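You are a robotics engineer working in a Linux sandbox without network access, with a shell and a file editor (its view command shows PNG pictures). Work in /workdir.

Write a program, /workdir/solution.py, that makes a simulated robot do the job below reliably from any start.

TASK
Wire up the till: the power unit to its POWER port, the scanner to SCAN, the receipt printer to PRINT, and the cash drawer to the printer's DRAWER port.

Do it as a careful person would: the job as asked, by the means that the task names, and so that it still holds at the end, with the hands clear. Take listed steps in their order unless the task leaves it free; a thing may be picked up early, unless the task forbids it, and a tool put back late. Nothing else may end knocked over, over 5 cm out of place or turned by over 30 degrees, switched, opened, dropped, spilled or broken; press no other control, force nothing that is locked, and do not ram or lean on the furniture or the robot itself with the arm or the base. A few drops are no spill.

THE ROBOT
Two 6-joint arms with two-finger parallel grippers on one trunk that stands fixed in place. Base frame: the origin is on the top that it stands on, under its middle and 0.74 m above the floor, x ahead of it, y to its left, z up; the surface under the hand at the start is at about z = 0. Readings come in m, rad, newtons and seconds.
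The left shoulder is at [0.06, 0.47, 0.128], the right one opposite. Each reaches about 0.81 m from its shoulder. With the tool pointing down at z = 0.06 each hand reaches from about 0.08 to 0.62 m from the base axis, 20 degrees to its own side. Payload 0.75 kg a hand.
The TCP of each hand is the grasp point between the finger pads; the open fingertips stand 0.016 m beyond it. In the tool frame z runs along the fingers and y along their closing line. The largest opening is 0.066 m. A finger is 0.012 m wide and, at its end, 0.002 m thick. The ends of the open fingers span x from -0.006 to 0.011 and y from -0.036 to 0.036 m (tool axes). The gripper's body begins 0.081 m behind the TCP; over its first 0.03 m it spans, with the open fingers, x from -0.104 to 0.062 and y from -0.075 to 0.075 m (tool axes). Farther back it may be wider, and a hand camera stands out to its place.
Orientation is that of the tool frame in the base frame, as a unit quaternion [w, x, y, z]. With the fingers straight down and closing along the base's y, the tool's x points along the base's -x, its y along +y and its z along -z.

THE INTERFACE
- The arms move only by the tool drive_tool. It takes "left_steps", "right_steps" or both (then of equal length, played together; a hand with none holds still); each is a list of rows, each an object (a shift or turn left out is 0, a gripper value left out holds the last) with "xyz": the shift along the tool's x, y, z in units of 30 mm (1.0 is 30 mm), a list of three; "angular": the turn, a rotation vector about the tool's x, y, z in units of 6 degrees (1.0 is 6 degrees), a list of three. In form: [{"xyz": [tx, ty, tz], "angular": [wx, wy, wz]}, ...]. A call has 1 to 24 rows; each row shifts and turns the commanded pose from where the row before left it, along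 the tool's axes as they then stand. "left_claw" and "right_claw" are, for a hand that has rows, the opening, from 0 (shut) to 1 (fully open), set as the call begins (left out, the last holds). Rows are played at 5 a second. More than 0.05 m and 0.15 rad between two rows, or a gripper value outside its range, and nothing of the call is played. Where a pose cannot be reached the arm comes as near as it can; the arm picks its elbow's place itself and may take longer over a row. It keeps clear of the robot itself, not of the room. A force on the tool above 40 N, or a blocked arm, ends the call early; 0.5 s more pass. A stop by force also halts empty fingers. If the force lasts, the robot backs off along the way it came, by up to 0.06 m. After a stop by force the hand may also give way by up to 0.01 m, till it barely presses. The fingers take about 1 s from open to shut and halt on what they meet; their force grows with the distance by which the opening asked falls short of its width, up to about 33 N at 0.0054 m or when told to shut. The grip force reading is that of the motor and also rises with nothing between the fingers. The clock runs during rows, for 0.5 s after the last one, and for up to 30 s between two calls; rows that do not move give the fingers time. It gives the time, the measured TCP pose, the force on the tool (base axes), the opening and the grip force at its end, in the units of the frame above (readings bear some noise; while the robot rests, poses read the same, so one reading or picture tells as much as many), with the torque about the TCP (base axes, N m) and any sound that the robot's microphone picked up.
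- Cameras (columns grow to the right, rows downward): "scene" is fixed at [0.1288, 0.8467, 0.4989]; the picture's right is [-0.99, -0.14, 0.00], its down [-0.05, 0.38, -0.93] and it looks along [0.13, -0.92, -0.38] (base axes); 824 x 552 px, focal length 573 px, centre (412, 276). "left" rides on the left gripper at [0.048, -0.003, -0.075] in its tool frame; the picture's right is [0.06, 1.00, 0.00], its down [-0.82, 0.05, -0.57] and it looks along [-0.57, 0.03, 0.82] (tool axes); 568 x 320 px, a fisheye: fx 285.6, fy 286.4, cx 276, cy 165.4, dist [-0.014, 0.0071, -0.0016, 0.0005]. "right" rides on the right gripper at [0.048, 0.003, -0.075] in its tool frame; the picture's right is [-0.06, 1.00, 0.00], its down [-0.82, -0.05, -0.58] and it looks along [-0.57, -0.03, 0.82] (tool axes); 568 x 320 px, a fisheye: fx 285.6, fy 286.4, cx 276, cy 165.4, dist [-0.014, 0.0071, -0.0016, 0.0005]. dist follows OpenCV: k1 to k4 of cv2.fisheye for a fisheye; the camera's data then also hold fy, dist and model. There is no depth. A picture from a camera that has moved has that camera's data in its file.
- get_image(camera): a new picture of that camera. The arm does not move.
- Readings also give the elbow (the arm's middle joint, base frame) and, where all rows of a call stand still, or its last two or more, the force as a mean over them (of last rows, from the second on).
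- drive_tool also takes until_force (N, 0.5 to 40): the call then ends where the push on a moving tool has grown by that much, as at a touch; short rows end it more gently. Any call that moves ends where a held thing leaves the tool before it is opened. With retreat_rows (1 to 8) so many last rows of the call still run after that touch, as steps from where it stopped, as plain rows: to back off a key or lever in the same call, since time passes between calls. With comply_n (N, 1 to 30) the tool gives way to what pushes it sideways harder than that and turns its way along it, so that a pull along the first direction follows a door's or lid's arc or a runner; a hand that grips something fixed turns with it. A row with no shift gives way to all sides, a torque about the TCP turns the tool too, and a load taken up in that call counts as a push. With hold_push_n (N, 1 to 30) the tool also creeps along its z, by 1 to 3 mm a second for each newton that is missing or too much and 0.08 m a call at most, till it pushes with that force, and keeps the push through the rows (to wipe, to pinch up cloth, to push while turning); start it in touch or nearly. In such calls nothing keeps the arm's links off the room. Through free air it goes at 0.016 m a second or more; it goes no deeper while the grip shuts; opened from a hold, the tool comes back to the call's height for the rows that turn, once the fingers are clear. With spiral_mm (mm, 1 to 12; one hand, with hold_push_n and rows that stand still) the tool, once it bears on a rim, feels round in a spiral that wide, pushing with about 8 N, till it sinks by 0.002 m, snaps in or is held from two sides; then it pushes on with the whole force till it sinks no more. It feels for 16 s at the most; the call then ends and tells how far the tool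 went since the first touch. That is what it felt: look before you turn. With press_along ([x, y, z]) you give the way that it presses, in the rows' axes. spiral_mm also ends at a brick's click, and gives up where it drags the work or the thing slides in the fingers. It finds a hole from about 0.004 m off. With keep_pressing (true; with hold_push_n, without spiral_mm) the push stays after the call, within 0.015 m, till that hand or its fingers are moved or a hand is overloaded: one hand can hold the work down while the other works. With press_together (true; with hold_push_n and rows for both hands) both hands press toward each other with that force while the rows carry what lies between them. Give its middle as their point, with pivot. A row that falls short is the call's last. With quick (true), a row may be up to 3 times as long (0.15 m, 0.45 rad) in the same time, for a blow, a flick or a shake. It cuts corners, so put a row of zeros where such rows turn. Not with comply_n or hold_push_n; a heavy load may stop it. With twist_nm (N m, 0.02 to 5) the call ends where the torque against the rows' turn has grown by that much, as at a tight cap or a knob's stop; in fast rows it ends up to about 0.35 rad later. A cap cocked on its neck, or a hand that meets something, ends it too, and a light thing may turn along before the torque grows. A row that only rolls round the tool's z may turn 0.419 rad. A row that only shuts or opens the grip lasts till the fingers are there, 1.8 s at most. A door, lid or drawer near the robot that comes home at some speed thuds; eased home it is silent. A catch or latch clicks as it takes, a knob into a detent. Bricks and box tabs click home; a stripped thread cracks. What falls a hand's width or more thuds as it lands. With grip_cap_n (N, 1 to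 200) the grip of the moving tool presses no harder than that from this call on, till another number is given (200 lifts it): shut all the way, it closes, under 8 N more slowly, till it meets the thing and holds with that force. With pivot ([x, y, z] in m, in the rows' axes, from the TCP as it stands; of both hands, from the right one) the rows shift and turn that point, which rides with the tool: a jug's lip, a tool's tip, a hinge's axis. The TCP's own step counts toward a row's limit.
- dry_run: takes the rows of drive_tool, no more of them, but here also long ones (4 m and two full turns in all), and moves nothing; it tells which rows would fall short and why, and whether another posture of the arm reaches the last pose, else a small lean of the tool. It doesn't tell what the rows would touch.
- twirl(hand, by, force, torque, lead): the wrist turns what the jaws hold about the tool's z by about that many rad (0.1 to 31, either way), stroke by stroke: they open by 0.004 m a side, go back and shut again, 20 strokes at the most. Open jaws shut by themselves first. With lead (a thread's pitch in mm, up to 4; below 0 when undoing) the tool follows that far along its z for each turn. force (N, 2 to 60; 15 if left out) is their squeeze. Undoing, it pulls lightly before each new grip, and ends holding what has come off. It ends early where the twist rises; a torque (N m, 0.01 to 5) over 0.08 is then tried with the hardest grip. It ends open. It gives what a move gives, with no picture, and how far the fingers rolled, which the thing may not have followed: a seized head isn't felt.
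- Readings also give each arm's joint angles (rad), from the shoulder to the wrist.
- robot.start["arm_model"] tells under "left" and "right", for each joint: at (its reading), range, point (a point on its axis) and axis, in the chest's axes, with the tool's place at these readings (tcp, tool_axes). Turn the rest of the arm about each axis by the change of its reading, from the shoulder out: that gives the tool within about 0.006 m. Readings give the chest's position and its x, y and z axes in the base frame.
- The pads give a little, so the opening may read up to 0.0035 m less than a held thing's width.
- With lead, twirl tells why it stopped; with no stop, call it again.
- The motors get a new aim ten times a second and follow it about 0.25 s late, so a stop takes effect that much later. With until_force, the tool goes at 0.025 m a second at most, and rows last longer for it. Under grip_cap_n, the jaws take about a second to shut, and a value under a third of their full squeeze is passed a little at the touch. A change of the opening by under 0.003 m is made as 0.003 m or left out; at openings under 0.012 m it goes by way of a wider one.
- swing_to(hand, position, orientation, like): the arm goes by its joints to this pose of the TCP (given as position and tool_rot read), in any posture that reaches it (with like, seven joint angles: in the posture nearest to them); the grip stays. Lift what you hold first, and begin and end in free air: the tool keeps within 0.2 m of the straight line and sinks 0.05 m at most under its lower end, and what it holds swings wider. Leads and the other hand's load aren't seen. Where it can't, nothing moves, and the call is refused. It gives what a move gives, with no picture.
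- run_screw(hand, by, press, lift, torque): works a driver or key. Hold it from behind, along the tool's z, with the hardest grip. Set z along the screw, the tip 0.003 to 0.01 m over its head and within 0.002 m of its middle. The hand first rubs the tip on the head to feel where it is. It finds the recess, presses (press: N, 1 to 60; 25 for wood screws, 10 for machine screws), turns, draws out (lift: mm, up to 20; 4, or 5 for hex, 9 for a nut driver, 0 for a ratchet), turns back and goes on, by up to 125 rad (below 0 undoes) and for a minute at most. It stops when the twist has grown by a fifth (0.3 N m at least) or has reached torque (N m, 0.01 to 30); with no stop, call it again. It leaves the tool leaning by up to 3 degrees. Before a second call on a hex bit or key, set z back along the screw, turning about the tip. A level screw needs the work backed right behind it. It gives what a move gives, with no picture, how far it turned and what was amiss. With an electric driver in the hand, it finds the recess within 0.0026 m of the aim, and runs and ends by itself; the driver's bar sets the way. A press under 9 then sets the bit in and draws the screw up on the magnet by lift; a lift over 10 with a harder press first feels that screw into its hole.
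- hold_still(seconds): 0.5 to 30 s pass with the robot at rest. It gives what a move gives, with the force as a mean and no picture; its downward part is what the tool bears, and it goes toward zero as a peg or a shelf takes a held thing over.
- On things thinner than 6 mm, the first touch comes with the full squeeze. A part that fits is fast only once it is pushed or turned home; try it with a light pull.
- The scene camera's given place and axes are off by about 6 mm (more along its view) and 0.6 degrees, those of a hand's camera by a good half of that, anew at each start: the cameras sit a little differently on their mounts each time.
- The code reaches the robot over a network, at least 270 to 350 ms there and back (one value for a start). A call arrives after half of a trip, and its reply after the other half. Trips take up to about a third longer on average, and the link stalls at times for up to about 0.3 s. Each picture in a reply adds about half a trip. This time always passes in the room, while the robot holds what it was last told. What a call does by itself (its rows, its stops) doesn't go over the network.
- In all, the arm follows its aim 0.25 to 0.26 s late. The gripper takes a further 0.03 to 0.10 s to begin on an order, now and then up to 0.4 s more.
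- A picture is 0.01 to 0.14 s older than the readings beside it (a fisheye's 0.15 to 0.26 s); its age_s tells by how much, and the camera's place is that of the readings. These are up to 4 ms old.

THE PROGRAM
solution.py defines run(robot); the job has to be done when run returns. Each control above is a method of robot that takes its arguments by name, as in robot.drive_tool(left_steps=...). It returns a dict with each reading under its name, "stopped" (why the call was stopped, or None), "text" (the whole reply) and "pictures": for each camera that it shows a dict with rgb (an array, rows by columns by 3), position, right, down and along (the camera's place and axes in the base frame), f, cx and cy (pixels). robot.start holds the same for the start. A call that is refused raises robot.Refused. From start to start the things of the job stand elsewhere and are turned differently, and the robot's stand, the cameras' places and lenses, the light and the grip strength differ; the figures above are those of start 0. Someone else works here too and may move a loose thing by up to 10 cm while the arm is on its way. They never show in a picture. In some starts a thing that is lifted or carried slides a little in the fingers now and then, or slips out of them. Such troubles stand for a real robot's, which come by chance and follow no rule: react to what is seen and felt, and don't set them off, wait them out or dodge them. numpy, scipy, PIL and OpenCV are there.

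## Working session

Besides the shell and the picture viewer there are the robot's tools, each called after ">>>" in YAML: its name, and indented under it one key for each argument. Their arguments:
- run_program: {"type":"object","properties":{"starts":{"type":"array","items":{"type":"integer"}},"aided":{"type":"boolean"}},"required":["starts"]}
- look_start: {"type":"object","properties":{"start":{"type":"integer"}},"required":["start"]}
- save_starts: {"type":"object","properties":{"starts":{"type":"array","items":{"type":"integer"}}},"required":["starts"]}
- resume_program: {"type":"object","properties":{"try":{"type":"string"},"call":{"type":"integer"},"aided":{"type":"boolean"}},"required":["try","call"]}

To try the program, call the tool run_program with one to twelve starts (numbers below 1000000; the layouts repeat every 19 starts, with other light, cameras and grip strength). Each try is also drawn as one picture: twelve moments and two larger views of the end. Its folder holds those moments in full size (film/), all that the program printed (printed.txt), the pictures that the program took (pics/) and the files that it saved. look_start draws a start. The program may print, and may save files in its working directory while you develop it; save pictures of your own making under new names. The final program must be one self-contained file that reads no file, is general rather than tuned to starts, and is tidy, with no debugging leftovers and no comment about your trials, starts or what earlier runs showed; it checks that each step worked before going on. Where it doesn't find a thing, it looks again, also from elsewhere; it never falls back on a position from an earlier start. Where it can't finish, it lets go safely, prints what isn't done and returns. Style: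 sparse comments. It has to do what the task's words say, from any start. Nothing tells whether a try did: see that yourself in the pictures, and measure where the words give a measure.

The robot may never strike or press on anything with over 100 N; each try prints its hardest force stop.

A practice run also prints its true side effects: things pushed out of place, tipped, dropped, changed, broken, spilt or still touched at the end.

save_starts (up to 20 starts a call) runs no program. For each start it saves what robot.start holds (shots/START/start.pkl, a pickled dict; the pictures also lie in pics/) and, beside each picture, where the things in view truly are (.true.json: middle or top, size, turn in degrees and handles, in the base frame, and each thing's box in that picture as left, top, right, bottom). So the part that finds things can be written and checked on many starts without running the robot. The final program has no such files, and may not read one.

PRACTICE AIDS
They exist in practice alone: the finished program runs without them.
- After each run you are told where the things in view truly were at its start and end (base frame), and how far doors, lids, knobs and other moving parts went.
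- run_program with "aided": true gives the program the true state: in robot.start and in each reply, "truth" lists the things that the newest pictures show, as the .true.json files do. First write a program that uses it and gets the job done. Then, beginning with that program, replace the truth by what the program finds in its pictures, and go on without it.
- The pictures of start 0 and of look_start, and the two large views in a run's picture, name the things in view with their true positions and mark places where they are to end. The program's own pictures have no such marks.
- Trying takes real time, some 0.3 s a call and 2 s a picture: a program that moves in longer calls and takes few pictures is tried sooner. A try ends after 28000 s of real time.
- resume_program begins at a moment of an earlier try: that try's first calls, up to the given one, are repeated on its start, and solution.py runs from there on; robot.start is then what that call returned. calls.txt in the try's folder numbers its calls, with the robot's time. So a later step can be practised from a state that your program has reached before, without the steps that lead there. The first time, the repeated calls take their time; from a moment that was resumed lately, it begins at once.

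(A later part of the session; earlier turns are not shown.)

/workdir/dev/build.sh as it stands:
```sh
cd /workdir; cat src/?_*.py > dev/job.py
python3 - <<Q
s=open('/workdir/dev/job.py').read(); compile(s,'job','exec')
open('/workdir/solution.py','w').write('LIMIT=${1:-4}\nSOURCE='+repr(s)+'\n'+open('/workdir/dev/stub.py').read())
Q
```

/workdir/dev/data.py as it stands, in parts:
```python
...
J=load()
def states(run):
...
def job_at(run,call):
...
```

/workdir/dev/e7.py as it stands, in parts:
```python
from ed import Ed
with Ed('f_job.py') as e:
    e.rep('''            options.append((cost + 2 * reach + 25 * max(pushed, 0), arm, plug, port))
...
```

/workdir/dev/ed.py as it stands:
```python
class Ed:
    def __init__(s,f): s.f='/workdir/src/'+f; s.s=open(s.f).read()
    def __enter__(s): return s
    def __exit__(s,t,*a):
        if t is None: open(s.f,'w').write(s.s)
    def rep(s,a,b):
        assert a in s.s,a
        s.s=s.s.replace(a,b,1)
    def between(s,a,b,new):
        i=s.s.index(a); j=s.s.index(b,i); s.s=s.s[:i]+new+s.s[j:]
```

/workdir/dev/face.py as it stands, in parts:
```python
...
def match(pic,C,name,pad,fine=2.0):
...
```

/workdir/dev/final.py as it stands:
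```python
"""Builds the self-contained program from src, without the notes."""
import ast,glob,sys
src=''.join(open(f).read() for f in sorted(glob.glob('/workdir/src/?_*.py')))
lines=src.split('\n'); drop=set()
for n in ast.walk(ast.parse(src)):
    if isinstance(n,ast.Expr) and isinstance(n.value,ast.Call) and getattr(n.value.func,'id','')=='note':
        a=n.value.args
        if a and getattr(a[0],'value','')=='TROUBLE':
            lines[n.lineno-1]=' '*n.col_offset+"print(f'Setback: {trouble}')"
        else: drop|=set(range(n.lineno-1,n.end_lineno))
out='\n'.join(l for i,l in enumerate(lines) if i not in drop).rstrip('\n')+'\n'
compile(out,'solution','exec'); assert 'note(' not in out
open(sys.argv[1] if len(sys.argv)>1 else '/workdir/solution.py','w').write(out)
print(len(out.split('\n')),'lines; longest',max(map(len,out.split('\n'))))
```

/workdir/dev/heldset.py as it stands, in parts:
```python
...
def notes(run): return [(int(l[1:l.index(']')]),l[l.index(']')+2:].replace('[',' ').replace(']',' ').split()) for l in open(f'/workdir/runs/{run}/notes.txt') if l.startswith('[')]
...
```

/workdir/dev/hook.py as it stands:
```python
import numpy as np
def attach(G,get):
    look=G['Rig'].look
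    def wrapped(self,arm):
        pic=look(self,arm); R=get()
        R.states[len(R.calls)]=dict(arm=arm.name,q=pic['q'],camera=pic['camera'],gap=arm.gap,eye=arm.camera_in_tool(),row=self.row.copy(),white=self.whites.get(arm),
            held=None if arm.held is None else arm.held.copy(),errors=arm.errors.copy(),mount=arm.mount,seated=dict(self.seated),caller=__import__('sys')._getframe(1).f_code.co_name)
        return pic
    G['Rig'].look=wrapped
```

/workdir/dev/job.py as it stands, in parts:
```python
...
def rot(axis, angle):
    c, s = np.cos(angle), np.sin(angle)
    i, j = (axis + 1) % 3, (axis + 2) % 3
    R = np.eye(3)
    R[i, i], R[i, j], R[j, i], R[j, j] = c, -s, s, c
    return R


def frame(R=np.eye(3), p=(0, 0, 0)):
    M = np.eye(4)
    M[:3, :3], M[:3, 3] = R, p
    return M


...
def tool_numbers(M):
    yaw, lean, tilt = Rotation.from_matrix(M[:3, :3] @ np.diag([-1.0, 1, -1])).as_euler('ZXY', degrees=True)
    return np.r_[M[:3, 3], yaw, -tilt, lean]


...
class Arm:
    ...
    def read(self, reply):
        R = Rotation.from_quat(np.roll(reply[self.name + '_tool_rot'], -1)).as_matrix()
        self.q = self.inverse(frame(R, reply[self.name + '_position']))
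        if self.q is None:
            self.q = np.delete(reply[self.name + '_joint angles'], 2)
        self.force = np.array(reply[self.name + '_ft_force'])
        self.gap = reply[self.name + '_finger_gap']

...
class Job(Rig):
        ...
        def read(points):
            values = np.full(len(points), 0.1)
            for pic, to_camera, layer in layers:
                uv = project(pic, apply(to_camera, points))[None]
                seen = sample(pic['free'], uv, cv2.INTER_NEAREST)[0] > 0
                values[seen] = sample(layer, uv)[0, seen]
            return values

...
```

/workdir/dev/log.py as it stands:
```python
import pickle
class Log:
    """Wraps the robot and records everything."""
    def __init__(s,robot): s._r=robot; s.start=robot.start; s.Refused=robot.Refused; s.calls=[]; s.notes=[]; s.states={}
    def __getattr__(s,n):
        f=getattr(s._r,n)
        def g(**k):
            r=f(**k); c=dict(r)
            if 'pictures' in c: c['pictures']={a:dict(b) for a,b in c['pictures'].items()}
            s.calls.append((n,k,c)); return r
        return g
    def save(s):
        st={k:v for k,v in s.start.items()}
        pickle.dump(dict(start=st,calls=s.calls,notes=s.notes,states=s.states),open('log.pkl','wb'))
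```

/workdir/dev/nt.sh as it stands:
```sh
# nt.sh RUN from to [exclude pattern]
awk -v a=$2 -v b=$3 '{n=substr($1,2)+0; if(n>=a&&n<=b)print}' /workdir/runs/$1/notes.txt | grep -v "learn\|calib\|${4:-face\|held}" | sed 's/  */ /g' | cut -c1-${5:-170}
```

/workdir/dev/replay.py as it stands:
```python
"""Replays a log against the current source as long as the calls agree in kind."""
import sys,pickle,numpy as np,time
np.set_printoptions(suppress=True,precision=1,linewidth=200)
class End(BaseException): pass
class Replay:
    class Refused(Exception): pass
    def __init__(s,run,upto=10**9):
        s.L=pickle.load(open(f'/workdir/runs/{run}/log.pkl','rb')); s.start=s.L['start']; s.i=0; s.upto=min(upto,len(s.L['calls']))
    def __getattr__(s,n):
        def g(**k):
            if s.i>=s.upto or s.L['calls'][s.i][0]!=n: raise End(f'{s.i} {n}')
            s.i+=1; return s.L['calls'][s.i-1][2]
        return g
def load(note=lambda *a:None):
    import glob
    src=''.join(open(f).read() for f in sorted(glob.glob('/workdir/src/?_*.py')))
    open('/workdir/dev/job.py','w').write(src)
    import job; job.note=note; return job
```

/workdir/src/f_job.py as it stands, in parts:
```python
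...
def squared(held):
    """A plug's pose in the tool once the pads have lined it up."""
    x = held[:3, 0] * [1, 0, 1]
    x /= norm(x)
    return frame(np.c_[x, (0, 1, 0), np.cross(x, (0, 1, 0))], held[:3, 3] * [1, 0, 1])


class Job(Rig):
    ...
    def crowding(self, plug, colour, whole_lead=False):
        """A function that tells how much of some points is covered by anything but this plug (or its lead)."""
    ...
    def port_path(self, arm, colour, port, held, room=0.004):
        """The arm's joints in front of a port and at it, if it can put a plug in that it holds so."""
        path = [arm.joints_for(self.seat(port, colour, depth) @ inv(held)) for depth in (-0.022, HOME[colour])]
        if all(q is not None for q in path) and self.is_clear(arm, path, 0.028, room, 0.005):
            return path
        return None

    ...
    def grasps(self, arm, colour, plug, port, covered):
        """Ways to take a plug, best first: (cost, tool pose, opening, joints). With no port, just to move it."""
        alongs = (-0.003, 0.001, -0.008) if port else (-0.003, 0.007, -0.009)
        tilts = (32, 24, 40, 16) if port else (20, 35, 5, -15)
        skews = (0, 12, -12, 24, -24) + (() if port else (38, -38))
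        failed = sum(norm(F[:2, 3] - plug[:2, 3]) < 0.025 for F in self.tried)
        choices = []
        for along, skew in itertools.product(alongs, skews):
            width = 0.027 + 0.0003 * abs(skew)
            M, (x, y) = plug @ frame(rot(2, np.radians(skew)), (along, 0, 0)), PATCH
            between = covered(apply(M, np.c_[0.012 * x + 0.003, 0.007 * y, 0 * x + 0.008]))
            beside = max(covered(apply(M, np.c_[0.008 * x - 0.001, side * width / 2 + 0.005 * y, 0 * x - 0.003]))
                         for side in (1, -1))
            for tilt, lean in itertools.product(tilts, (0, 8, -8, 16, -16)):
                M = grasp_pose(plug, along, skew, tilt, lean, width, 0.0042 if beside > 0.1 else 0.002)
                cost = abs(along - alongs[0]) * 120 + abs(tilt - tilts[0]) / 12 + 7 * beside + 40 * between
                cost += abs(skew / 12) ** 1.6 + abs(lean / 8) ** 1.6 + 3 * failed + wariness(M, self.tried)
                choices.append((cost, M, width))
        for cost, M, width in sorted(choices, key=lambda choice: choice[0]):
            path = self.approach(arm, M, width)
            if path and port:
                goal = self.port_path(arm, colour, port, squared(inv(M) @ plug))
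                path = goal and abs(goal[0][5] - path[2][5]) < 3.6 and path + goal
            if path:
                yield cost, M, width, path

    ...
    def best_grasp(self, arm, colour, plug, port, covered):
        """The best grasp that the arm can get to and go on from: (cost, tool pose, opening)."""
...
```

```bash
cd /workdir/dev; cat > e1.py <<'E'
from ed import Ed
with Ed('f_job.py') as e:
    e.rep("tilts = (32, 24, 40, 16) if port else","tilts = (32, 28, 24, 40, 16) if port else")
    e.rep("""                goal = self.port_path(arm, colour, port, squared(inv(M) @ plug))
                path = goal and abs(goal[0][5] - path[2][5]) < 3.6 and path + goal
""","""                held = squared(inv(M) @ plug)
                goal = self.port_path(arm, colour, port, held)
                # The plug may tip a little in the fingers.
                tipped = (self.port_path(arm, colour, port, held @ frame(rot(1, a)), 0.002) for a in (0.06, -0.06))
                path = goal and all(tipped) and abs(goal[0][5] - path[2][5]) < 3.6 and path + goal
""")
E
PYTHONPATH=. python3 e1.py; sh build.sh 25; cat > t_g.py <<'E'
from data import *
import numpy as np,re,time
np.set_printoptions(suppress=True,precision=1,linewidth=200)
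import sys
for run in sys.argv[1:]:
  for l in open(f'/workdir/runs/{run}/notes.txt'):
    m=re.match(r'\[(\d+)\] grasp (\w+) (\w+) (\w+) \[(.*?)\] (\S+) (\S+) (.*)',l)
    if not m: continue
    job,L=job_at(run,int(m[1])); arm=getattr(job,m[4]); p=np.array(m[5].split(),float)/1000
    plug=min(job.pictures[-1]['plugs'][m[2]] or [None],key=lambda M:0 if M is None else J.norm(M[:3,3]-p))
    if plug is None: continue
    t=time.time(); c,M,w=job.best_grasp(arm,m[2],plug,m[3],job.crowding(plug,m[2]))
    print(run,m[1],m[2],m[3],m[7],m[8],'->',round(c,2),None if M is None else J.tool_numbers(M)[3:],round(time.time()-t,1))
E
python3 t_g.py 033_start212 033_start231 033_start122 033_start128
```

```text
033_start212 47 red OUT 6.262 [ 60.7  32.  -16. ] -> 6.26 [ 60.7  32.  -16. ] 0.2
033_start212 72 red OUT 0.2346 [81.6 32.   0. ] -> 0.57 [81.6 28.   0. ] 0.1
033_start212 102 red OUT 1.669 [17. 24.  8.] -> 1.33 [17. 28.  8.] 0.1
033_start212 135 red OUT 5.584 [31.2 32.   8. ] -> 1.33 [19.2 28.   8. ] 0.1
033_start212 162 red OUT 8.541 [41.9 24.   0. ] -> 1.33 [29.9 28.   8. ] 0.1
033_start212 190 red OUT 0.02558 [-7.3 32.  -0. ] -> 0.33 [-7.3 28.   0. ] 0.1
033_start212 213 red OUT 3.491 [-11.4  32.    0. ] -> 0.33 [-11.4  28.    0. ] 0.1
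033_start212 232 red POWER 0.006958 [-48.1  32.    0. ] -> 0.0 [-48.1  32.    0. ] 0.1
033_start212 270 red OUT 0 [-18.6  32.    0. ] -> 0.33 [-18.6  28.    0. ] 0.1
033_start212 296 red OUT 4.099 [-21.1  32.    0. ] -> 0.33 [-21.1  28.    0. ] 0.1
033_start212 320 red OUT 8.257 [-34.2  32.    0. ] -> 0.33 [-22.2  28.    0. ] 0.1
033_start212 347 red OUT 0.07857 [-23.6  32.    0. ] -> 0.33 [-23.6  28.    0. ] 0.1
033_start212 391 blue SCANNER 1.031 [78.2 32.   0. ] -> 1.03 [78.2 32.   0. ] 0.1
033_start212 435 blue SCAN 0.6667 [-96.9  24.    0. ] -> 0.0 [-96.9  32.    0. ] 0.1
033_start212 481 black PRINT 0 [82.2 32.   0. ] -> 0.0 [82.2 32.   0. ] 0.1
033_start212 533 black PRINTER 7.658 [-83.2  32.  -16. ] -> 7.66 [-83.2  32.  -16. ] 0.5
033_start212 557 black PRINTER 2.052 [-75.1  32.   -8. ] -> 2.05 [-75.1  32.   -8. ] 0.1
033_start212 595 yellow LOCK 0.6667 [-91.9  24.    0. ] -> 0.33 [-91.9  28.    0. ] 0.4
033_start212 631 yellow DRAWER 0.6779 [84.6 32.   0. ] -> 0.68 [84.6 32.   0. ] 0.1
033_start212 650 yellow DRAWER 0.5817 [79.8 32.   0. ] -> 0.58 [79.8 32.   0. ] 0.1
033_start231 47 red OUT 6.158 [ 60.7  32.  -16. ] -> 6.16 [ 60.7  32.  -16. ] 0.2
033_start231 92 red OUT 0.09732 [79.9 32.   0. ] -> 0.43 [79.9 28.   0. ] 0.1
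033_start231 132 red POWER 0.989 [-82.6  32.    0. ] -> 0.99 [-82.6  32.    0. ] 0.1
033_start231 173 blue SCANNER 3.086 [65.2 32.   0. ] -> 3.09 [65.2 32.   0. ] 0.1
033_start231 198 blue SCANNER 6.434 [69.6 32.   0. ] -> 2.14 [69.6 32.   0. ] 0.1
033_start231 225 blue SCANNER 1.033 [80. 32.  8.] -> 1.0 [80. 32.  8.] 0.1
033_start231 270 blue SCAN 0.6781 [-94.  24.   0.] -> 0.01 [-94.  32.   0.] 0.1
033_start231 324 black PRINT 0 [82.1 32.   0. ] -> 0.0 [82.1 32.   0. ] 0.1
033_start231 379 black PRINTER 7.847 [-83.  32. -16.] -> 7.85 [-83.  32. -16.] 0.5
033_start231 405 black PRINTER 4.188 [-79.8  16.   -8. ] -> 4.19 [-79.8  16.   -8. ] 0.2
033_start231 444 yellow LOCK 0.6667 [-92.4  24.   -0. ] -> 0.33 [-92.4  28.    0. ] 0.4
033_start231 482 yellow DRAWER 2.088 [78.4 32.   0. ] -> 2.09 [78.4 32.   0. ] 0.1
033_start231 501 yellow DRAWER 0.1448 [83. 32.  0.] -> 0.14 [83. 32.  0.] 0.1
033_start122 36 red OUT 1.011 [93.8 32.  -8. ] -> 1.01 [93.8 32.  -8. ] 0.1
033_start122 74 red POWER 0.6 [-70.7  32.    0. ] -> 0.6 [-70.7  32.    0. ] 0.1
033_start122 110 blue SCANNER 2.951 [98.2 32.   0. ] -> 2.95 [98.2 32.   0. ] 0.1
033_start122 148 blue SCAN 2.867 [-71.6  32.    0. ] -> 2.87 [-71.6  32.    0. ] 0.1
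033_start122 187 black PRINT 0 [90.8 32.   0. ] -> 0.0 [90.8 32.   0. ] 0.1
033_start122 230 black PRINTER 0 [-89.2  32.    0. ] -> 0.0 [-89.2  32.    0. ] 0.1
033_start122 267 yellow LOCK 0 [-88.8  32.    0. ] -> 0.0 [-88.8  32.    0. ] 0.1
033_start122 302 yellow DRAWER 0.8175 [84. 32. -0.] -> 0.82 [84. 32. -0.] 0.1
033_start128 36 red OUT 1.002 [89.1 32.  -8. ] -> 1.0 [89.1 32.  -8. ] 0.1
033_start128 72 red POWER 5.986 [-97.8  24.   -0. ] -> 5.65 [-97.8  28.    0. ] 0.1
033_start128 92 red POWER 4.832 [-80.  32.   0.] -> 4.83 [-80.  32.   0.] 0.1
033_start128 129 blue SCAN 0.007225 [-71.2  32.    0. ] -> 0.01 [-71.2  32.    0. ] 0.1
033_start128 226 blue SCANNER inf None -> 0.0 [83.9 32.   0. ] 0.1
033_start128 264 blue SCANNER 0 [82.4 32.   0. ] -> 0.0 [82.4 32.   0. ] 0.1
033_start128 314 black PRINT 0.003461 [82.9 32.   0. ] -> 0.0 [82.9 32.   0. ] 0.1
033_start128 361 black PRINTER 1 [-93.8  32.   -8. ] -> 1.0 [-93.8  32.   -8. ] 0.1
033_start128 389 black PRINTER 5.834 [-97.3  24.   -8. ] -> 1.67 [-97.3  24.   -8. ] 0.1
033_start128 409 black PRINTER 0.02371 [-74.1  32.    0. ] -> 0.0 [-74.1  32.    0. ] 0.1
033_start128 447 yellow LOCK 0.1923 [-91.1  32.    0. ] -> 0.19 [-91.1  32.    0. ] 0.1
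033_start128 484 yellow DRAWER 1.672 [84.3 32.   0. ] -> 1.67 [84.3 32.   0. ] 0.1
```

```bash
cd /workdir/dev; sh nt.sh 033_start128 120 270 'face\|descent\|pulling\|held' 150 | head -130
```

```text
[121] port POWER
[121] home False [-0.1 0.1 -0.3 -0.4 24.2 -2.6] 1
[125] options [(6.8, 'l', [0.198, 0.429], 73, 'SCANNER'), (20.1, 'r', [0.198, 0.429], 73, 'SCANNER'), (5.2, 'l', [0.29, 0.002], -71, 'SCAN'), (8.1, 'r
[129] grasp blue SCAN left [290.7 2.7 5.1] -71.16 0.007225 [-71.2 32. 0. ]
[132] hover [ 0.7 1.4 1.4 -0.5 -49.6 2.5] 1
[136] gap 0.0158
[138] hold 34 0 0.0158 0.0008484
[142] tip [-25.8 -2.1 4.6 -5.3 11.1 -7.7]
[144] tip [-12. -1.8 0.3 -1.7 -6.2 -2.3]
[146] tip [-5.6 0.1 -0.1 0.3 -7.9 -1.7]
[147] tip [-0.6 0.7 -0.1 1.8 -7.9 0.9]
[148] press 0 [ 2.8 -0.2 -0.1] [-3.2 5.3 0.6] False
[149] press 6 [4.7 0.8 0.1] [-7.4 3.3 1.7] False
[150] press 11 [6.4 0.2 0. ] [-13.9 4.5 0.5] False
[151] press 16 [10.4 0.2 -0.1] [-16. 0.4 -2. ] True
[156] port SCAN
[156] home False [-0.2 0.1 -0.3 -0.2 24.4 7.6] 1
[160] options [(2.0, 'l', [0.198, 0.428], 84, 'SCANNER'), (16.3, 'r', [0.198, 0.428], 84, 'SCANNER')]
[226] grasp blue SCANNER left [198.8 428.1 6. ] 83.9 inf None
[226] snag 0
[226] pinch 1 0.05 [194.4 378.3 2. ] 88.9 [88.9 10. 0. ]
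[238] pinch 1.2 0.06 [195.1 368.3 2. ] 93.9 [93.9 10. 0. ]
[242] pull [195.7 378.2 7.5] 86.4
[246] gap 0.0026
[256] options [(2.0, 'l', [0.193, 0.379], 83, 'SCANNER'), (16.2, 'r', [0.193, 0.379], 83, 'SCANNER')]
[264] grasp blue SCANNER left [194.5 379.5 5.7] 82.37 0 [82.4 32. 0. ]
[268] hover [ 1. 0.2 1.1 -5. -13.8 5.6] 0.9231
```

```bash
cd /workdir/dev; sed -n 160,245p ../runs/033_start128/calls.txt | cut -c1-150 | awk 'NR<14 || NR>60'; python3 - <<'E'
from data import *
L=states('033_start128')
for i in (166,170,200,225,230): print(i,L['calls'][i][0],L['calls'][i][2]['text'][:500] if isinstance(L['calls'][i][2],dict) else L['calls'][i][2])
E
```

```text
160 281.1 s get_image
161 282.9 s dry_run
162 286.3 s drive_tool
163 286.6 s get_image
164 288.0 s dry_run
165 289.6 s drive_tool
166 289.9 s get_image
167 291.0 s dry_run
168 291.3 s dry_run
169 291.6 s dry_run
170 291.9 s dry_run
171 292.2 s dry_run
172 292.6 s dry_run
220 308.9 s dry_run
221 309.3 s dry_run
222 309.6 s dry_run
223 309.9 s dry_run
224 310.2 s dry_run
225 310.5 s dry_run
226 310.9 s dry_run
227 311.5 s dry_run
228 311.8 s dry_run
229 312.3 s dry_run
230 312.6 s dry_run
231 313.0 s dry_run
232 313.3 s dry_run
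233 313.6 s dry_run
234 313.9 s dry_run
235 314.2 s dry_run
236 314.6 s dry_run
237 314.9 s dry_run
238 315.4 s dry_run
239 315.7 s dry_run
240 316.0 s dry_run
241 318.0 s drive_tool
242 319.7 s drive_tool
243 321.4 s drive_tool
244 322.9 s drive_tool
245 324.6 s drive_tool
166 dry_run left hand would fall short: row 3, 4, 5, 6, 7, 8, 9, 10, 11 (row 3: the arm would meet the robot's body; short by 0.009 m and 0.07 rad; another posture of the arm reaches the last pose)
170 dry_run left hand would fall short: row 3, 4, 5, 6, 7, 8, 9, 10, 11 (row 3: the arm would meet the robot's body; short by 0.003 m and 0.035 rad; another posture of the arm reaches the last pose)
200 dry_run left hand would fall short: row 9, 10 (row 9: the arm would meet the robot's body; short by 0.008 m and 0.0 rad; another posture of the arm reaches the last pose)
225 dry_run left hand would fall short: row 4, 5, 6, 7, 8, 9, 10, 11 (row 4: the arm would meet the robot's body; short by 0.013 m and 0.14 rad; another posture of the arm reaches the last pose)
230 dry_run left hand would fall short: row 3, 4 (row 3: the arm would meet the robot's body; short by 0.017 m and 0.035 rad; another posture of the arm reaches the last pose)
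```

```bash
cd /workdir; rm -rf runs/033_*/pics runs/028_* runs/029_*; python3 dev/final.py; cp solution.py dev/final_v1.py; grep -n "note\|open(\|pickle\|import " solution.py; python3 - <<'E'
import ast
src=open('/workdir/solution.py').read(); t=ast.parse(src)
# unused locals / names
for f in ast.walk(t):
    if isinstance(f,ast.FunctionDef):
        st={n.id for n in ast.walk(f) if isinstance(n,ast.Name) and isinstance(n.ctx,ast.Store)}|{a.arg for a in f.args.args}
        ld={n.id for n in ast.walk(f) if isinstance(n,ast.Name) and isinstance(n.ctx,ast.Load)}
        u=st-ld-{'_','self'}
        if u: print(f.name,u)
import re
for n in ast.walk(t):
    if isinstance(n,ast.FunctionDef) and len(re.findall(r'\b'+n.name+r'\b',src))<2: print('unused',n.name)
for n in t.body:
    if isinstance(n,ast.Assign):
        for x in ast.walk(n.targets[0]):
            if isinstance(x,ast.Name) and len(re.findall(r'\b'+x.id+r'\b',src))<2: print('unused',x.id)
E
```

```text
1567 lines; longest 120
2:import functools
3:import itertools
5:import cv2
6:import numpy as np
7:from numpy.linalg import inv, norm
8:from scipy.spatial.transform import Rotation
```

>>> run_program:
  starts: [131,132,133,134,135,137,138,139,140,141,142,250]

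```text
start 131: the program ran to its end; ended at 594 s after 350 calls; force stops 0; side effects: none; picture: runs/034_start131/film.png
truly, at the start (base frame, m): red lead middle [0.32, 0.128, 0.003]; red plug middle [0.31, 0.352, 0.008], turned 3.0 degrees; red plug middle [0.33, -0.096, 0.008], turned -177.0 degrees; yellow lead middle [0.31, -0.261, 0.003]; yellow plug middle [0.264, -0.04, 0.008], turned 12.0 degrees; yellow plug middle [0.357, -0.483, 0.008], turned -168.0 degrees; blue lead middle [0.194, 0.093, 0.003]; blue plug middle [0.166, 0.315, 0.008], turned 7.0 degrees; blue plug middle [0.223, -0.129, 0.008], turned -173.0 degrees; black lead middle [0.191, -0.075, 0.003]; black plug middle [0.163, 0.147, 0.008], turned 7.0 degrees; black plug middle [0.219, -0.297, 0.008], turned -173.0 degrees
truly, at the end (base frame, m): red lead middle [0.263, 0.261, 0.014]; red plug middle [0.367, 0.385, 0.032], turned -90.0 degrees; red plug middle [0.367, 0.145, 0.032], turned -90.0 degrees; yellow lead middle [0.251, -0.234, 0.015]; yellow plug middle [0.369, -0.168, 0.032], turned -90.0 degrees; yellow plug middle [0.369, -0.3, 0.033], turned -90.0 degrees; blue lead middle [0.255, 0.17, 0.015]; blue plug middle [0.367, 0.27, 0.032], turned -89.0 degrees; blue plug middle [0.367, 0.075, 0.032], turned -90.0 degrees; black lead middle [0.268, -0.088, 0.016]; black plug middle [0.367, 0.005, 0.032], turned -89.0 degrees; black plug middle [0.367, -0.103, 0.032], turned -88.0 degrees; front fence middle [0.338, 0.594, 0.029], turned 0.0 degrees; price ticket middle [0.213, 0.66, 0.03], turned -90.0 degrees; price ticket middle [0.263, 0.66, 0.03], turned -90.0 degrees; lane divider middle [0.368, 0.642, 0.038], turned -90.0 degrees
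All four leads are plugged in.

start 132: the program ran to its end; ended at 2112 s after 1071 calls; force stops 4, the hardest at 52 N; side effects: none; picture: runs/034_start132/film.png
truly, at the start (base frame, m): red lead middle [0.306, 0.09, 0.004]; red plug middle [0.287, 0.311, 0.008], turned -6.0 degrees; red plug middle [0.354, -0.129, 0.008], turned -176.0 degrees; yellow lead middle [0.361, -0.259, 0.003]; yellow plug middle [0.358, -0.033, 0.008], turned 1.0 degrees; yellow plug middle [0.364, -0.485, 0.008], turned -179.0 degrees; blue lead middle [0.324, 0.097, 0.003]; blue plug middle [0.347, 0.317, 0.008], turned 0.0 degrees; blue plug middle [0.31, -0.124, 0.008], turned -171.0 degrees; black lead middle [0.321, -0.13, 0.004]; black plug middle [0.346, 0.093, 0.008], turned -6.0 degrees; black plug middle [0.295, -0.353, 0.008], turned 172.0 degrees
truly, at the end (base frame, m): red lead middle [0.266, 0.253, 0.019]; red plug middle [0.366, 0.385, 0.032], turned -90.0 degrees; red plug middle [0.367, 0.145, 0.032], turned -91.0 degrees; yellow lead middle [0.253, -0.223, 0.014]; yellow plug middle [0.368, -0.167, 0.032], turned -91.0 degrees; yellow plug middle [0.369, -0.3, 0.032], turned -90.0 degrees; blue lead middle [0.269, 0.14, 0.018]; blue plug middle [0.367, 0.27, 0.032], turned -90.0 degrees; blue plug middle [0.367, 0.075, 0.032], turned -89.0 degrees; black lead middle [0.233, -0.087, 0.014]; black plug middle [0.195, 0.016, 0.01], turned -120.0 degrees; black plug middle [0.367, -0.103, 0.032], turned -88.0 degrees
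Setback: the fingers did not get down
Setback: the fingers do not hold the plug alone and squarely
Setback: the fingers do not hold the plug alone and squarely
Setback: the fingers do not hold the plug alone and squarely
Setback: the fingers do not hold the plug alone and squarely
Setback: the fingers do not hold the plug alone and squarely
Setback: the plug has moved
Setback: the plug has moved
Setback: the plug has moved
Setback: the plug has moved
Setback: the plug has moved
Setback: stopped in row 7 (right hand): the force on the tool passed its limit at 40 N (the readings are from after the stop); the commanded pose is now the measured one
Setback: stopped in row 8 (right hand): the force on the tool passed its limit at 47 N (the readings are from after the stop); the commanded pose is now the measured one
Setback: stopped in row 4 (right hand): the force on the tool passed its limit at 47 N (the readings are from after the stop); the commanded pose is now the measured one
Setback: stopped in row 4 (right hand): the force on the tool passed its limit at 52 N (the readings are from after the stop); the commanded pose is now the measured one
Setback: the fingers did not get down
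Setback: the fingers do not hold the plug alone and squarely
Setback: the fingers did not get down
Setback: the fingers do not hold the plug alone and squarely
Setback: no plug is home in SCAN
Setback: the fingers do not hold the plug alone and squarely
Setback: the fingers do not hold the plug alone and squarely
Setback: the fingers do not hold the plug alone and squarely
Setback: the fingers do not hold the plug alone and squarely
Setback: the fingers do not hold the plug alone and squarely
Setback: the fingers do not hold the plug alone and squarely
Setback: the fingers do not hold the plug alone and squarely
Setback: the fingers do not hold the plug alone and squarely
Not plugged in: PRINT

start 133: the program ran to its end; ended at 686 s after 412 calls; force stops 0; side effects: none; picture: runs/034_start133/film.png
truly, at the start (base frame, m): red lead middle [0.338, 0.09, 0.003]; red plug middle [0.338, 0.315, 0.008], turned 0.0 degrees; red plug middle [0.332, -0.134, 0.008], turned 176.0 degrees; yellow lead middle [0.334, -0.257, 0.003]; yellow plug middle [0.35, -0.033, 0.008], turned 3.0 degrees; yellow plug middle [0.309, -0.481, 0.008], turned 175.0 degrees; blue lead middle [0.259, -0.041, 0.003]; blue plug middle [0.224, 0.18, 0.008], turned 9.0 degrees; blue plug middle [0.295, -0.262, 0.008], turned -171.0 degrees; black lead middle [0.178, -0.15, 0.003]; black plug middle [0.15, 0.072, 0.008], turned 7.0 degrees; black plug middle [0.206, -0.372, 0.008], turned -173.0 degrees
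truly, at the end (base frame, m): red lead middle [0.263, 0.26, 0.014]; red plug middle [0.367, 0.385, 0.032], turned -90.0 degrees; red plug middle [0.367, 0.145, 0.032], turned -90.0 degrees; yellow lead middle [0.251, -0.234, 0.015]; yellow plug middle [0.369, -0.168, 0.033], turned -90.0 degrees; yellow plug middle [0.369, -0.3, 0.032], turned -90.0 degrees; blue lead middle [0.255, 0.17, 0.015]; blue plug middle [0.367, 0.27, 0.032], turned -89.0 degrees; blue plug middle [0.367, 0.075, 0.032], turned -90.0 degrees; black lead middle [0.266, -0.087, 0.015]; black plug middle [0.367, 0.005, 0.032], turned -90.0 degrees; black plug middle [0.367, -0.102, 0.032], turned -90.0 degrees
Setback: the fingers do not hold the plug alone and squarely
All four leads are plugged in.

start 134: the program ran to its end; ended at 899 s after 500 calls; force stops 0; side effects: none; picture: runs/034_start134/film.png
truly, at the start (base frame, m): red lead middle [0.331, 0.063, 0.003]; red plug middle [0.344, 0.287, 0.008], turned -3.0 degrees; red plug middle [0.318, -0.161, 0.008], turned 177.0 degrees; yellow lead middle [0.322, -0.25, 0.003]; yellow plug middle [0.339, -0.025, 0.008], turned -4.0 degrees; yellow plug middle [0.304, -0.475, 0.008], turned 176.0 degrees; blue lead middle [0.202, 0.151, 0.003]; blue plug middle [0.259, 0.368, 0.008], turned -15.0 degrees; blue plug middle [0.145, -0.066, 0.008], turned 165.0 degrees; black lead middle [0.205, -0.109, 0.003]; black plug middle [0.171, 0.113, 0.008], turned 10.0 degrees; black plug middle [0.237, -0.331, 0.008], turned -172.0 degrees
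truly, at the end (base frame, m): red lead middle [0.264, 0.259, 0.014]; red plug middle [0.367, 0.385, 0.032], turned -90.0 degrees; red plug middle [0.367, 0.145, 0.032], turned -90.0 degrees; yellow lead middle [0.256, -0.252, 0.012]; yellow plug middle [0.369, -0.168, 0.032], turned -91.0 degrees; yellow plug middle [0.369, -0.3, 0.032], turned -90.0 degrees; blue lead middle [0.262, 0.151, 0.014]; blue plug middle [0.367, 0.27, 0.032], turned -89.0 degrees; blue plug middle [0.367, 0.075, 0.032], turned -89.0 degrees; black lead middle [0.288, -0.02, 0.015]; black plug middle [0.367, 0.006, 0.032], turned -91.0 degrees; black plug middle [0.367, -0.102, 0.032], turned -90.0 degrees; front fence middle [0.338, 0.594, 0.029], turned 0.0 degrees; price ticket middle [0.263, 0.66, 0.03], turned -90.0 degrees; price ticket middle [0.213, 0.66, 0.03], turned -90.0 degrees; lane divider middle [0.368, 0.642, 0.038], turned -90.0 degrees
Setback: the fingers did not get down
Setback: the fingers do not hold the plug alone and squarely
Setback: no plug is home in PRINTER
All four leads are plugged in.

start 135: the program ran to its end; ended at 610 s after 363 calls; force stops 0; side effects: none; picture: runs/034_start135/film.png
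truly, at the start (base frame, m): red lead middle [0.335, 0.221, 0.003]; red plug middle [0.347, 0.445, 0.008], turned -3.0 degrees; red plug middle [0.324, -0.002, 0.008], turned 177.0 degrees; yellow lead middle [0.252, -0.061, 0.003]; yellow plug middle [0.276, 0.164, 0.008], turned -4.0 degrees; yellow plug middle [0.23, -0.286, 0.008], turned 175.0 degrees; blue lead middle [0.221, 0.105, 0.003]; blue plug middle [0.215, 0.328, 0.008], turned 2.0 degrees; blue plug middle [0.226, -0.119, 0.008], turned -180.0 degrees; black lead middle [0.3, -0.129, 0.004]; black plug middle [0.229, 0.081, 0.009], turned 30.0 degrees; black plug middle [0.341, -0.348, 0.008], turned -169.0 degrees
truly, at the end (base frame, m): red lead middle [0.263, 0.269, 0.013]; red plug middle [0.367, 0.385, 0.032], turned -90.0 degrees; red plug middle [0.367, 0.145, 0.032], turned -90.0 degrees; yellow lead middle [0.251, -0.237, 0.013]; yellow plug middle [0.369, -0.168, 0.032], turned -90.0 degrees; yellow plug middle [0.369, -0.3, 0.032], turned -90.0 degrees; blue lead middle [0.255, 0.168, 0.015]; blue plug middle [0.367, 0.27, 0.032], turned -89.0 degrees; blue plug middle [0.367, 0.075, 0.032], turned -90.0 degrees; black lead middle [0.251, -0.054, 0.014]; black plug middle [0.367, 0.005, 0.032], turned -90.0 degrees; black plug middle [0.367, -0.102, 0.032], turned -90.0 degrees; fittings block middle [0.338, 0.642, 0.01], turned -90.0 degrees
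All four leads are plugged in.

start 137: the program ran to its end; ended at 818 s after 428 calls; force stops 0; side effects: none; picture: runs/034_start137/film.png
truly, at the start (base frame, m): red lead middle [0.335, 0.177, 0.003]; red plug middle [0.333, 0.402, 0.008], turned 0.0 degrees; red plug middle [0.336, -0.047, 0.008], turned -180.0 degrees; yellow lead middle [0.259, -0.18, 0.003]; yellow plug middle [0.271, 0.045, 0.008], turned -3.0 degrees; yellow plug middle [0.246, -0.406, 0.008], turned 177.0 degrees; blue lead middle [0.305, -0.038, 0.003]; blue plug middle [0.272, 0.183, 0.008], turned 9.0 degrees; blue plug middle [0.339, -0.26, 0.008], turned -171.0 degrees; black lead middle [0.119, -0.025, 0.003]; black plug middle [0.161, 0.195, 0.008], turned -11.0 degrees; black plug middle [0.076, -0.245, 0.008], turned 169.0 degrees; front fence middle [0.338, 0.544, 0.029], turned 0.0 degrees; lane divider middle [0.368, 0.592, 0.038], turned -90.0 degrees; price ticket middle [0.263, 0.61, 0.03], turned -90.0 degrees; lane divider middle [0.368, 0.64, 0.038], turned -90.0 degrees
truly, at the end (base frame, m): red lead middle [0.266, 0.207, 0.014]; red plug middle [0.367, 0.335, 0.032], turned -90.0 degrees; red plug middle [0.367, 0.095, 0.032], turned -90.0 degrees; yellow lead middle [0.25, -0.288, 0.015]; yellow plug middle [0.369, -0.218, 0.032], turned -90.0 degrees; yellow plug middle [0.369, -0.35, 0.032], turned -90.0 degrees; blue lead middle [0.255, 0.121, 0.015]; blue plug middle [0.367, 0.22, 0.032], turned -90.0 degrees; blue plug middle [0.367, 0.026, 0.032], turned -92.0 degrees; black lead middle [0.251, -0.099, 0.014]; black plug middle [0.367, -0.044, 0.032], turned -92.0 degrees; black plug middle [0.367, -0.152, 0.032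], turned -89.0 degrees; front fence middle [0.338, 0.544, 0.029], turned 0.0 degrees; fittings block middle [0.338, 0.592, 0.01], turned -90.0 degrees; display leaflet middle [0.611, 0.6, 0.133], turned -90.0 degrees
Setback: the fingers did not get down
All four leads are plugged in.

start 138: the program ran to its end; ended at 621 s after 360 calls; force stops 0; side effects: none; picture: runs/034_start138/film.png
truly, at the start (base frame, m): red lead middle [0.3, 0.099, 0.003]; red plug middle [0.276, 0.322, 0.008], turned 6.0 degrees; red plug middle [0.324, -0.123, 0.008], turned -174.0 degrees; yellow lead middle [0.178, -0.158, 0.004]; yellow plug middle [0.128, 0.062, 0.008], turned 9.0 degrees; yellow plug middle [0.237, -0.376, 0.008], turned -166.0 degrees; blue lead middle [0.228, 0.016, 0.003]; blue plug middle [0.247, 0.24, 0.008], turned -5.0 degrees; blue plug middle [0.21, -0.207, 0.008], turned 175.0 degrees; black lead middle [0.18, -0.043, 0.003]; black plug middle [0.191, 0.178, 0.008], turned 2.0 degrees; black plug middle [0.169, -0.261, 0.008], turned -168.0 degrees
truly, at the end (base frame, m): red lead middle [0.263, 0.259, 0.014]; red plug middle [0.366, 0.385, 0.032], turned -90.0 degrees; red plug middle [0.367, 0.145, 0.032], turned -90.0 degrees; yellow lead middle [0.251, -0.232, 0.014]; yellow plug middle [0.369, -0.168, 0.032], turned -90.0 degrees; yellow plug middle [0.369, -0.3, 0.032], turned -90.0 degrees; blue lead middle [0.255, 0.17, 0.015]; blue plug middle [0.367, 0.27, 0.032], turned -89.0 degrees; blue plug middle [0.367, 0.075, 0.032], turned -90.0 degrees; black lead middle [0.265, -0.087, 0.015]; black plug middle [0.367, 0.005, 0.032], turned -89.0 degrees; black plug middle [0.367, -0.102, 0.032],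 turned -89.0 degrees
All four leads are plugged in.

start 139: the program ran to its end; ended at 663 s after 401 calls; force stops 0; side effects: none; picture: runs/034_start139/film.png
truly, at the start (base frame, m): red lead middle [0.275, 0.183, 0.003]; red plug middle [0.217, 0.399, 0.008], turned 15.0 degrees; red plug middle [0.332, -0.034, 0.008], turned -165.0 degrees; yellow lead middle [0.227, -0.199, 0.003]; yellow plug middle [0.249, 0.026, 0.008], turned -6.0 degrees; yellow plug middle [0.203, -0.423, 0.008], turned 174.0 degrees; blue lead middle [0.229, 0.01, 0.003]; blue plug middle [0.254, 0.233, 0.008], turned -5.0 degrees; blue plug middle [0.19, -0.21, 0.008], turned 165.0 degrees; black lead middle [0.128, -0.009, 0.003]; black plug middle [0.147, 0.214, 0.008], turned -5.0 degrees; black plug middle [0.109, -0.232, 0.008], turned 175.0 degrees
truly, at the end (base frame, m): red lead middle [0.262, 0.262, 0.016]; red plug middle [0.367, 0.385, 0.032], turned -90.0 degrees; red plug middle [0.367, 0.145, 0.032], turned -90.0 degrees; yellow lead middle [0.251, -0.243, 0.015]; yellow plug middle [0.369, -0.168, 0.032], turned -90.0 degrees; yellow plug middle [0.369, -0.3, 0.032], turned -90.0 degrees; blue lead middle [0.255, 0.17, 0.014]; blue plug middle [0.367, 0.27, 0.032], turned -90.0 degrees; blue plug middle [0.367, 0.075, 0.032], turned -90.0 degrees; black lead middle [0.251, -0.053, 0.014]; black plug middle [0.367, 0.005, 0.032], turned -90.0 degrees; black plug middle [0.367, -0.102, 0.032], turned -89.0 degrees
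All four leads are plugged in.

start 140: the program ran to its end; ended at 649 s after 379 calls; force stops 0; side effects: none; picture: runs/034_start140/film.png
truly, at the start (base frame, m): red lead middle [0.302, 0.125, 0.003]; red plug middle [0.305, 0.349, 0.008], turned -1.0 degrees; red plug middle [0.308, -0.098, 0.008], turned -174.0 degrees; yellow lead middle [0.294, -0.231, 0.003]; yellow plug middle [0.273, -0.006, 0.008], turned 3.0 degrees; yellow plug middle [0.316, -0.456, 0.008], turned -175.0 degrees; blue lead middle [0.245, 0.057, 0.003]; blue plug middle [0.245, 0.28, 0.008], turned 0.0 degrees; blue plug middle [0.246, -0.168, 0.008], turned -180.0 degrees; black lead middle [0.196, -0.119, 0.003]; black plug middle [0.19, 0.105, 0.008], turned 2.0 degrees; black plug middle [0.202, -0.343, 0.008], turned -178.0 degrees
truly, at the end (base frame, m): red lead middle [0.263, 0.261, 0.014]; red plug middle [0.367, 0.385, 0.032], turned -90.0 degrees; red plug middle [0.367, 0.145, 0.032], turned -90.0 degrees; yellow lead middle [0.251, -0.234, 0.015]; yellow plug middle [0.369, -0.168, 0.033], turned -90.0 degrees; yellow plug middle [0.369, -0.3, 0.032], turned -90.0 degrees; blue lead middle [0.255, 0.171, 0.015]; blue plug middle [0.366, 0.27, 0.032], turned -90.0 degrees; blue plug middle [0.367, 0.075, 0.032], turned -90.0 degrees; black lead middle [0.265, -0.086, 0.016]; black plug middle [0.367, 0.005, 0.032], turned -90.0 degrees; black plug middle [0.367, -0.102, 0.032], turned -89.0 degrees
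All four leads are plugged in.

start 141: the program ran to its end; ended at 671 s after 380 calls; force stops 0; side effects: none; picture: runs/034_start141/film.png
truly, at the start (base frame, m): red lead middle [0.33, 0.148, 0.003]; red plug middle [0.311, 0.371, 0.008], turned 5.0 degrees; red plug middle [0.349, -0.075, 0.008], turned -175.0 degrees; yellow lead middle [0.287, -0.169, 0.003]; yellow plug middle [0.28, 0.057, 0.008], turned 2.0 degrees; yellow plug middle [0.294, -0.395, 0.008], turned -178.0 degrees; blue lead middle [0.25, 0.025, 0.003]; blue plug middle [0.203, 0.244, 0.008], turned 12.0 degrees; blue plug middle [0.297, -0.194, 0.008], turned -168.0 degrees; black lead middle [0.185, -0.11, 0.003]; black plug middle [0.179, 0.114, 0.008], turned 2.0 degrees; black plug middle [0.191, -0.334, 0.008], turned -178.0 degrees
truly, at the end (base frame, m): red lead middle [0.263, 0.26, 0.014]; red plug middle [0.367, 0.385, 0.032], turned -90.0 degrees; red plug middle [0.367, 0.145, 0.032], turned -90.0 degrees; yellow lead middle [0.251, -0.243, 0.015]; yellow plug middle [0.369, -0.168, 0.032], turned -90.0 degrees; yellow plug middle [0.369, -0.3, 0.032], turned -90.0 degrees; blue lead middle [0.255, 0.167, 0.016]; blue plug middle [0.366, 0.27, 0.032], turned -89.0 degrees; blue plug middle [0.367, 0.075, 0.033], turned -90.0 degrees; black lead middle [0.251, -0.055, 0.015]; black plug middle [0.367, 0.005, 0.032], turned -90.0 degrees; black plug middle [0.367, -0.102, 0.032], turned -90.0 degrees; front fence middle [0.338, 0.594, 0.029], turned 0.0 degrees; price ticket middle [0.213, 0.66, 0.03], turned -90.0 degrees; price ticket middle [0.263, 0.66, 0.03], turned -90.0 degrees; lane divider middle [0.368, 0.642, 0.038], turned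 -90.0 degrees
Setback: the fingers do not hold the plug alone and squarely
All four leads are plugged in.

start 142: the program ran to its end; ended at 699 s after 403 calls; force stops 0; side effects: none; picture: runs/034_start142/film.png
truly, at the start (base frame, m): red lead middle [0.244, 0.197, 0.003]; red plug middle [0.206, 0.418, 0.008], turned 10.0 degrees; red plug middle [0.282, -0.024, 0.008], turned -170.0 degrees; yellow lead middle [0.235, -0.209, 0.003]; yellow plug middle [0.187, 0.011, 0.008], turned 18.0 degrees; yellow plug middle [0.258, -0.434, 0.008], turned -178.0 degrees; blue lead middle [0.242, 0.012, 0.003]; blue plug middle [0.218, 0.235, 0.008], turned 5.0 degrees; blue plug middle [0.267, -0.211, 0.008], turned -173.0 degrees; black lead middle [0.241, -0.117, 0.003]; black plug middle [0.21, 0.105, 0.008], turned 8.0 degrees; black plug middle [0.273, -0.338, 0.008], turned -170.0 degrees
truly, at the end (base frame, m): red lead middle [0.257, 0.215, 0.023]; red plug middle [0.317, 0.384, 0.032], turned -87.0 degrees; red plug middle [0.317, 0.145, 0.032], turned -89.0 degrees; yellow lead middle [0.2, -0.243, 0.016]; yellow plug middle [0.318, -0.168, 0.033], turned -90.0 degrees; yellow plug middle [0.319, -0.3, 0.032], turned -90.0 degrees; blue lead middle [0.205, 0.167, 0.013]; blue plug middle [0.317, 0.27, 0.032], turned -90.0 degrees; blue plug middle [0.317, 0.075, 0.032], turned -89.0 degrees; black lead middle [0.234, -0.001, 0.016]; black plug middle [0.317, 0.005, 0.032], turned -91.0 degrees; black plug middle [0.317, -0.102, 0.032], turned -92.0 degrees; fittings block middle [0.288, 0.642, 0.01], turned -90.0 degrees; display leaflet middle [0.562, 0.65, 0.133], turned -90.0 degrees
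All four leads are plugged in.

start 250: the program ran to its end; ended at 1238 s after 802 calls; force stops 0; side effects: none; picture: runs/034_start250/film.png
truly, at the start (base frame, m): red lead middle [0.236, 0.061, 0.003]; red plug middle [0.255, 0.284, 0.008], turned -5.0 degrees; red plug middle [0.216, -0.163, 0.008], turned 175.0 degrees; yellow lead middle [0.154, -0.087, 0.003]; yellow plug middle [0.163, 0.139, 0.008], turned -2.0 degrees; yellow plug middle [0.145, -0.312, 0.008], turned 178.0 degrees; blue lead middle [0.111, 0.109, 0.003]; blue plug middle [0.153, 0.329, 0.008], turned -12.0 degrees; blue plug middle [0.082, -0.112, 0.008], turned 174.0 degrees; black lead middle [0.043, -0.118, 0.003]; black plug middle [0.075, 0.104, 0.008], turned -8.0 degrees; black plug middle [0.012, -0.34, 0.008], turned 172.0 degrees
truly, at the end (base frame, m): red lead middle [0.166, 0.267, 0.012]; red plug middle [0.267, 0.385, 0.031], turned -90.0 degrees; red plug middle [0.267, 0.145, 0.032], turned -90.0 degrees; yellow lead middle [0.151, -0.225, 0.014]; yellow plug middle [0.269, -0.168, 0.032], turned -91.0 degrees; yellow plug middle [0.269, -0.3, 0.032], turned -89.0 degrees; blue lead middle [0.157, 0.161, 0.015]; blue plug middle [0.267, 0.27, 0.032], turned -90.0 degrees; blue plug middle [0.267, 0.074, 0.032], turned -88.0 degrees; black lead middle [0.163, -0.094, 0.02]; black plug middle [0.267, 0.005, 0.033], turned -91.0 degrees; black plug middle [0.267, -0.103, 0.032], turned -88.0 degrees; front fence middle [0.238, 0.594, 0.029], turned 0.0 degrees; lane divider middle [0.268, 0.642, 0.038], turned -90.0 degrees; fittings block middle [0.238, 0.642, 0.01], turned -90.0 degrees; price ticket middle [0.163, 0.66, 0.03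], turned -90.0 degrees
Setback: stopped in row 1 (left hand): the held thing left the tool; the commanded pose is now the measured one
Setback: the fingers do not hold the plug alone and squarely
Setback: the fingers do not hold the plug alone and squarely
Setback: no plug is home in PRINT
All four leads are plugged in.
```

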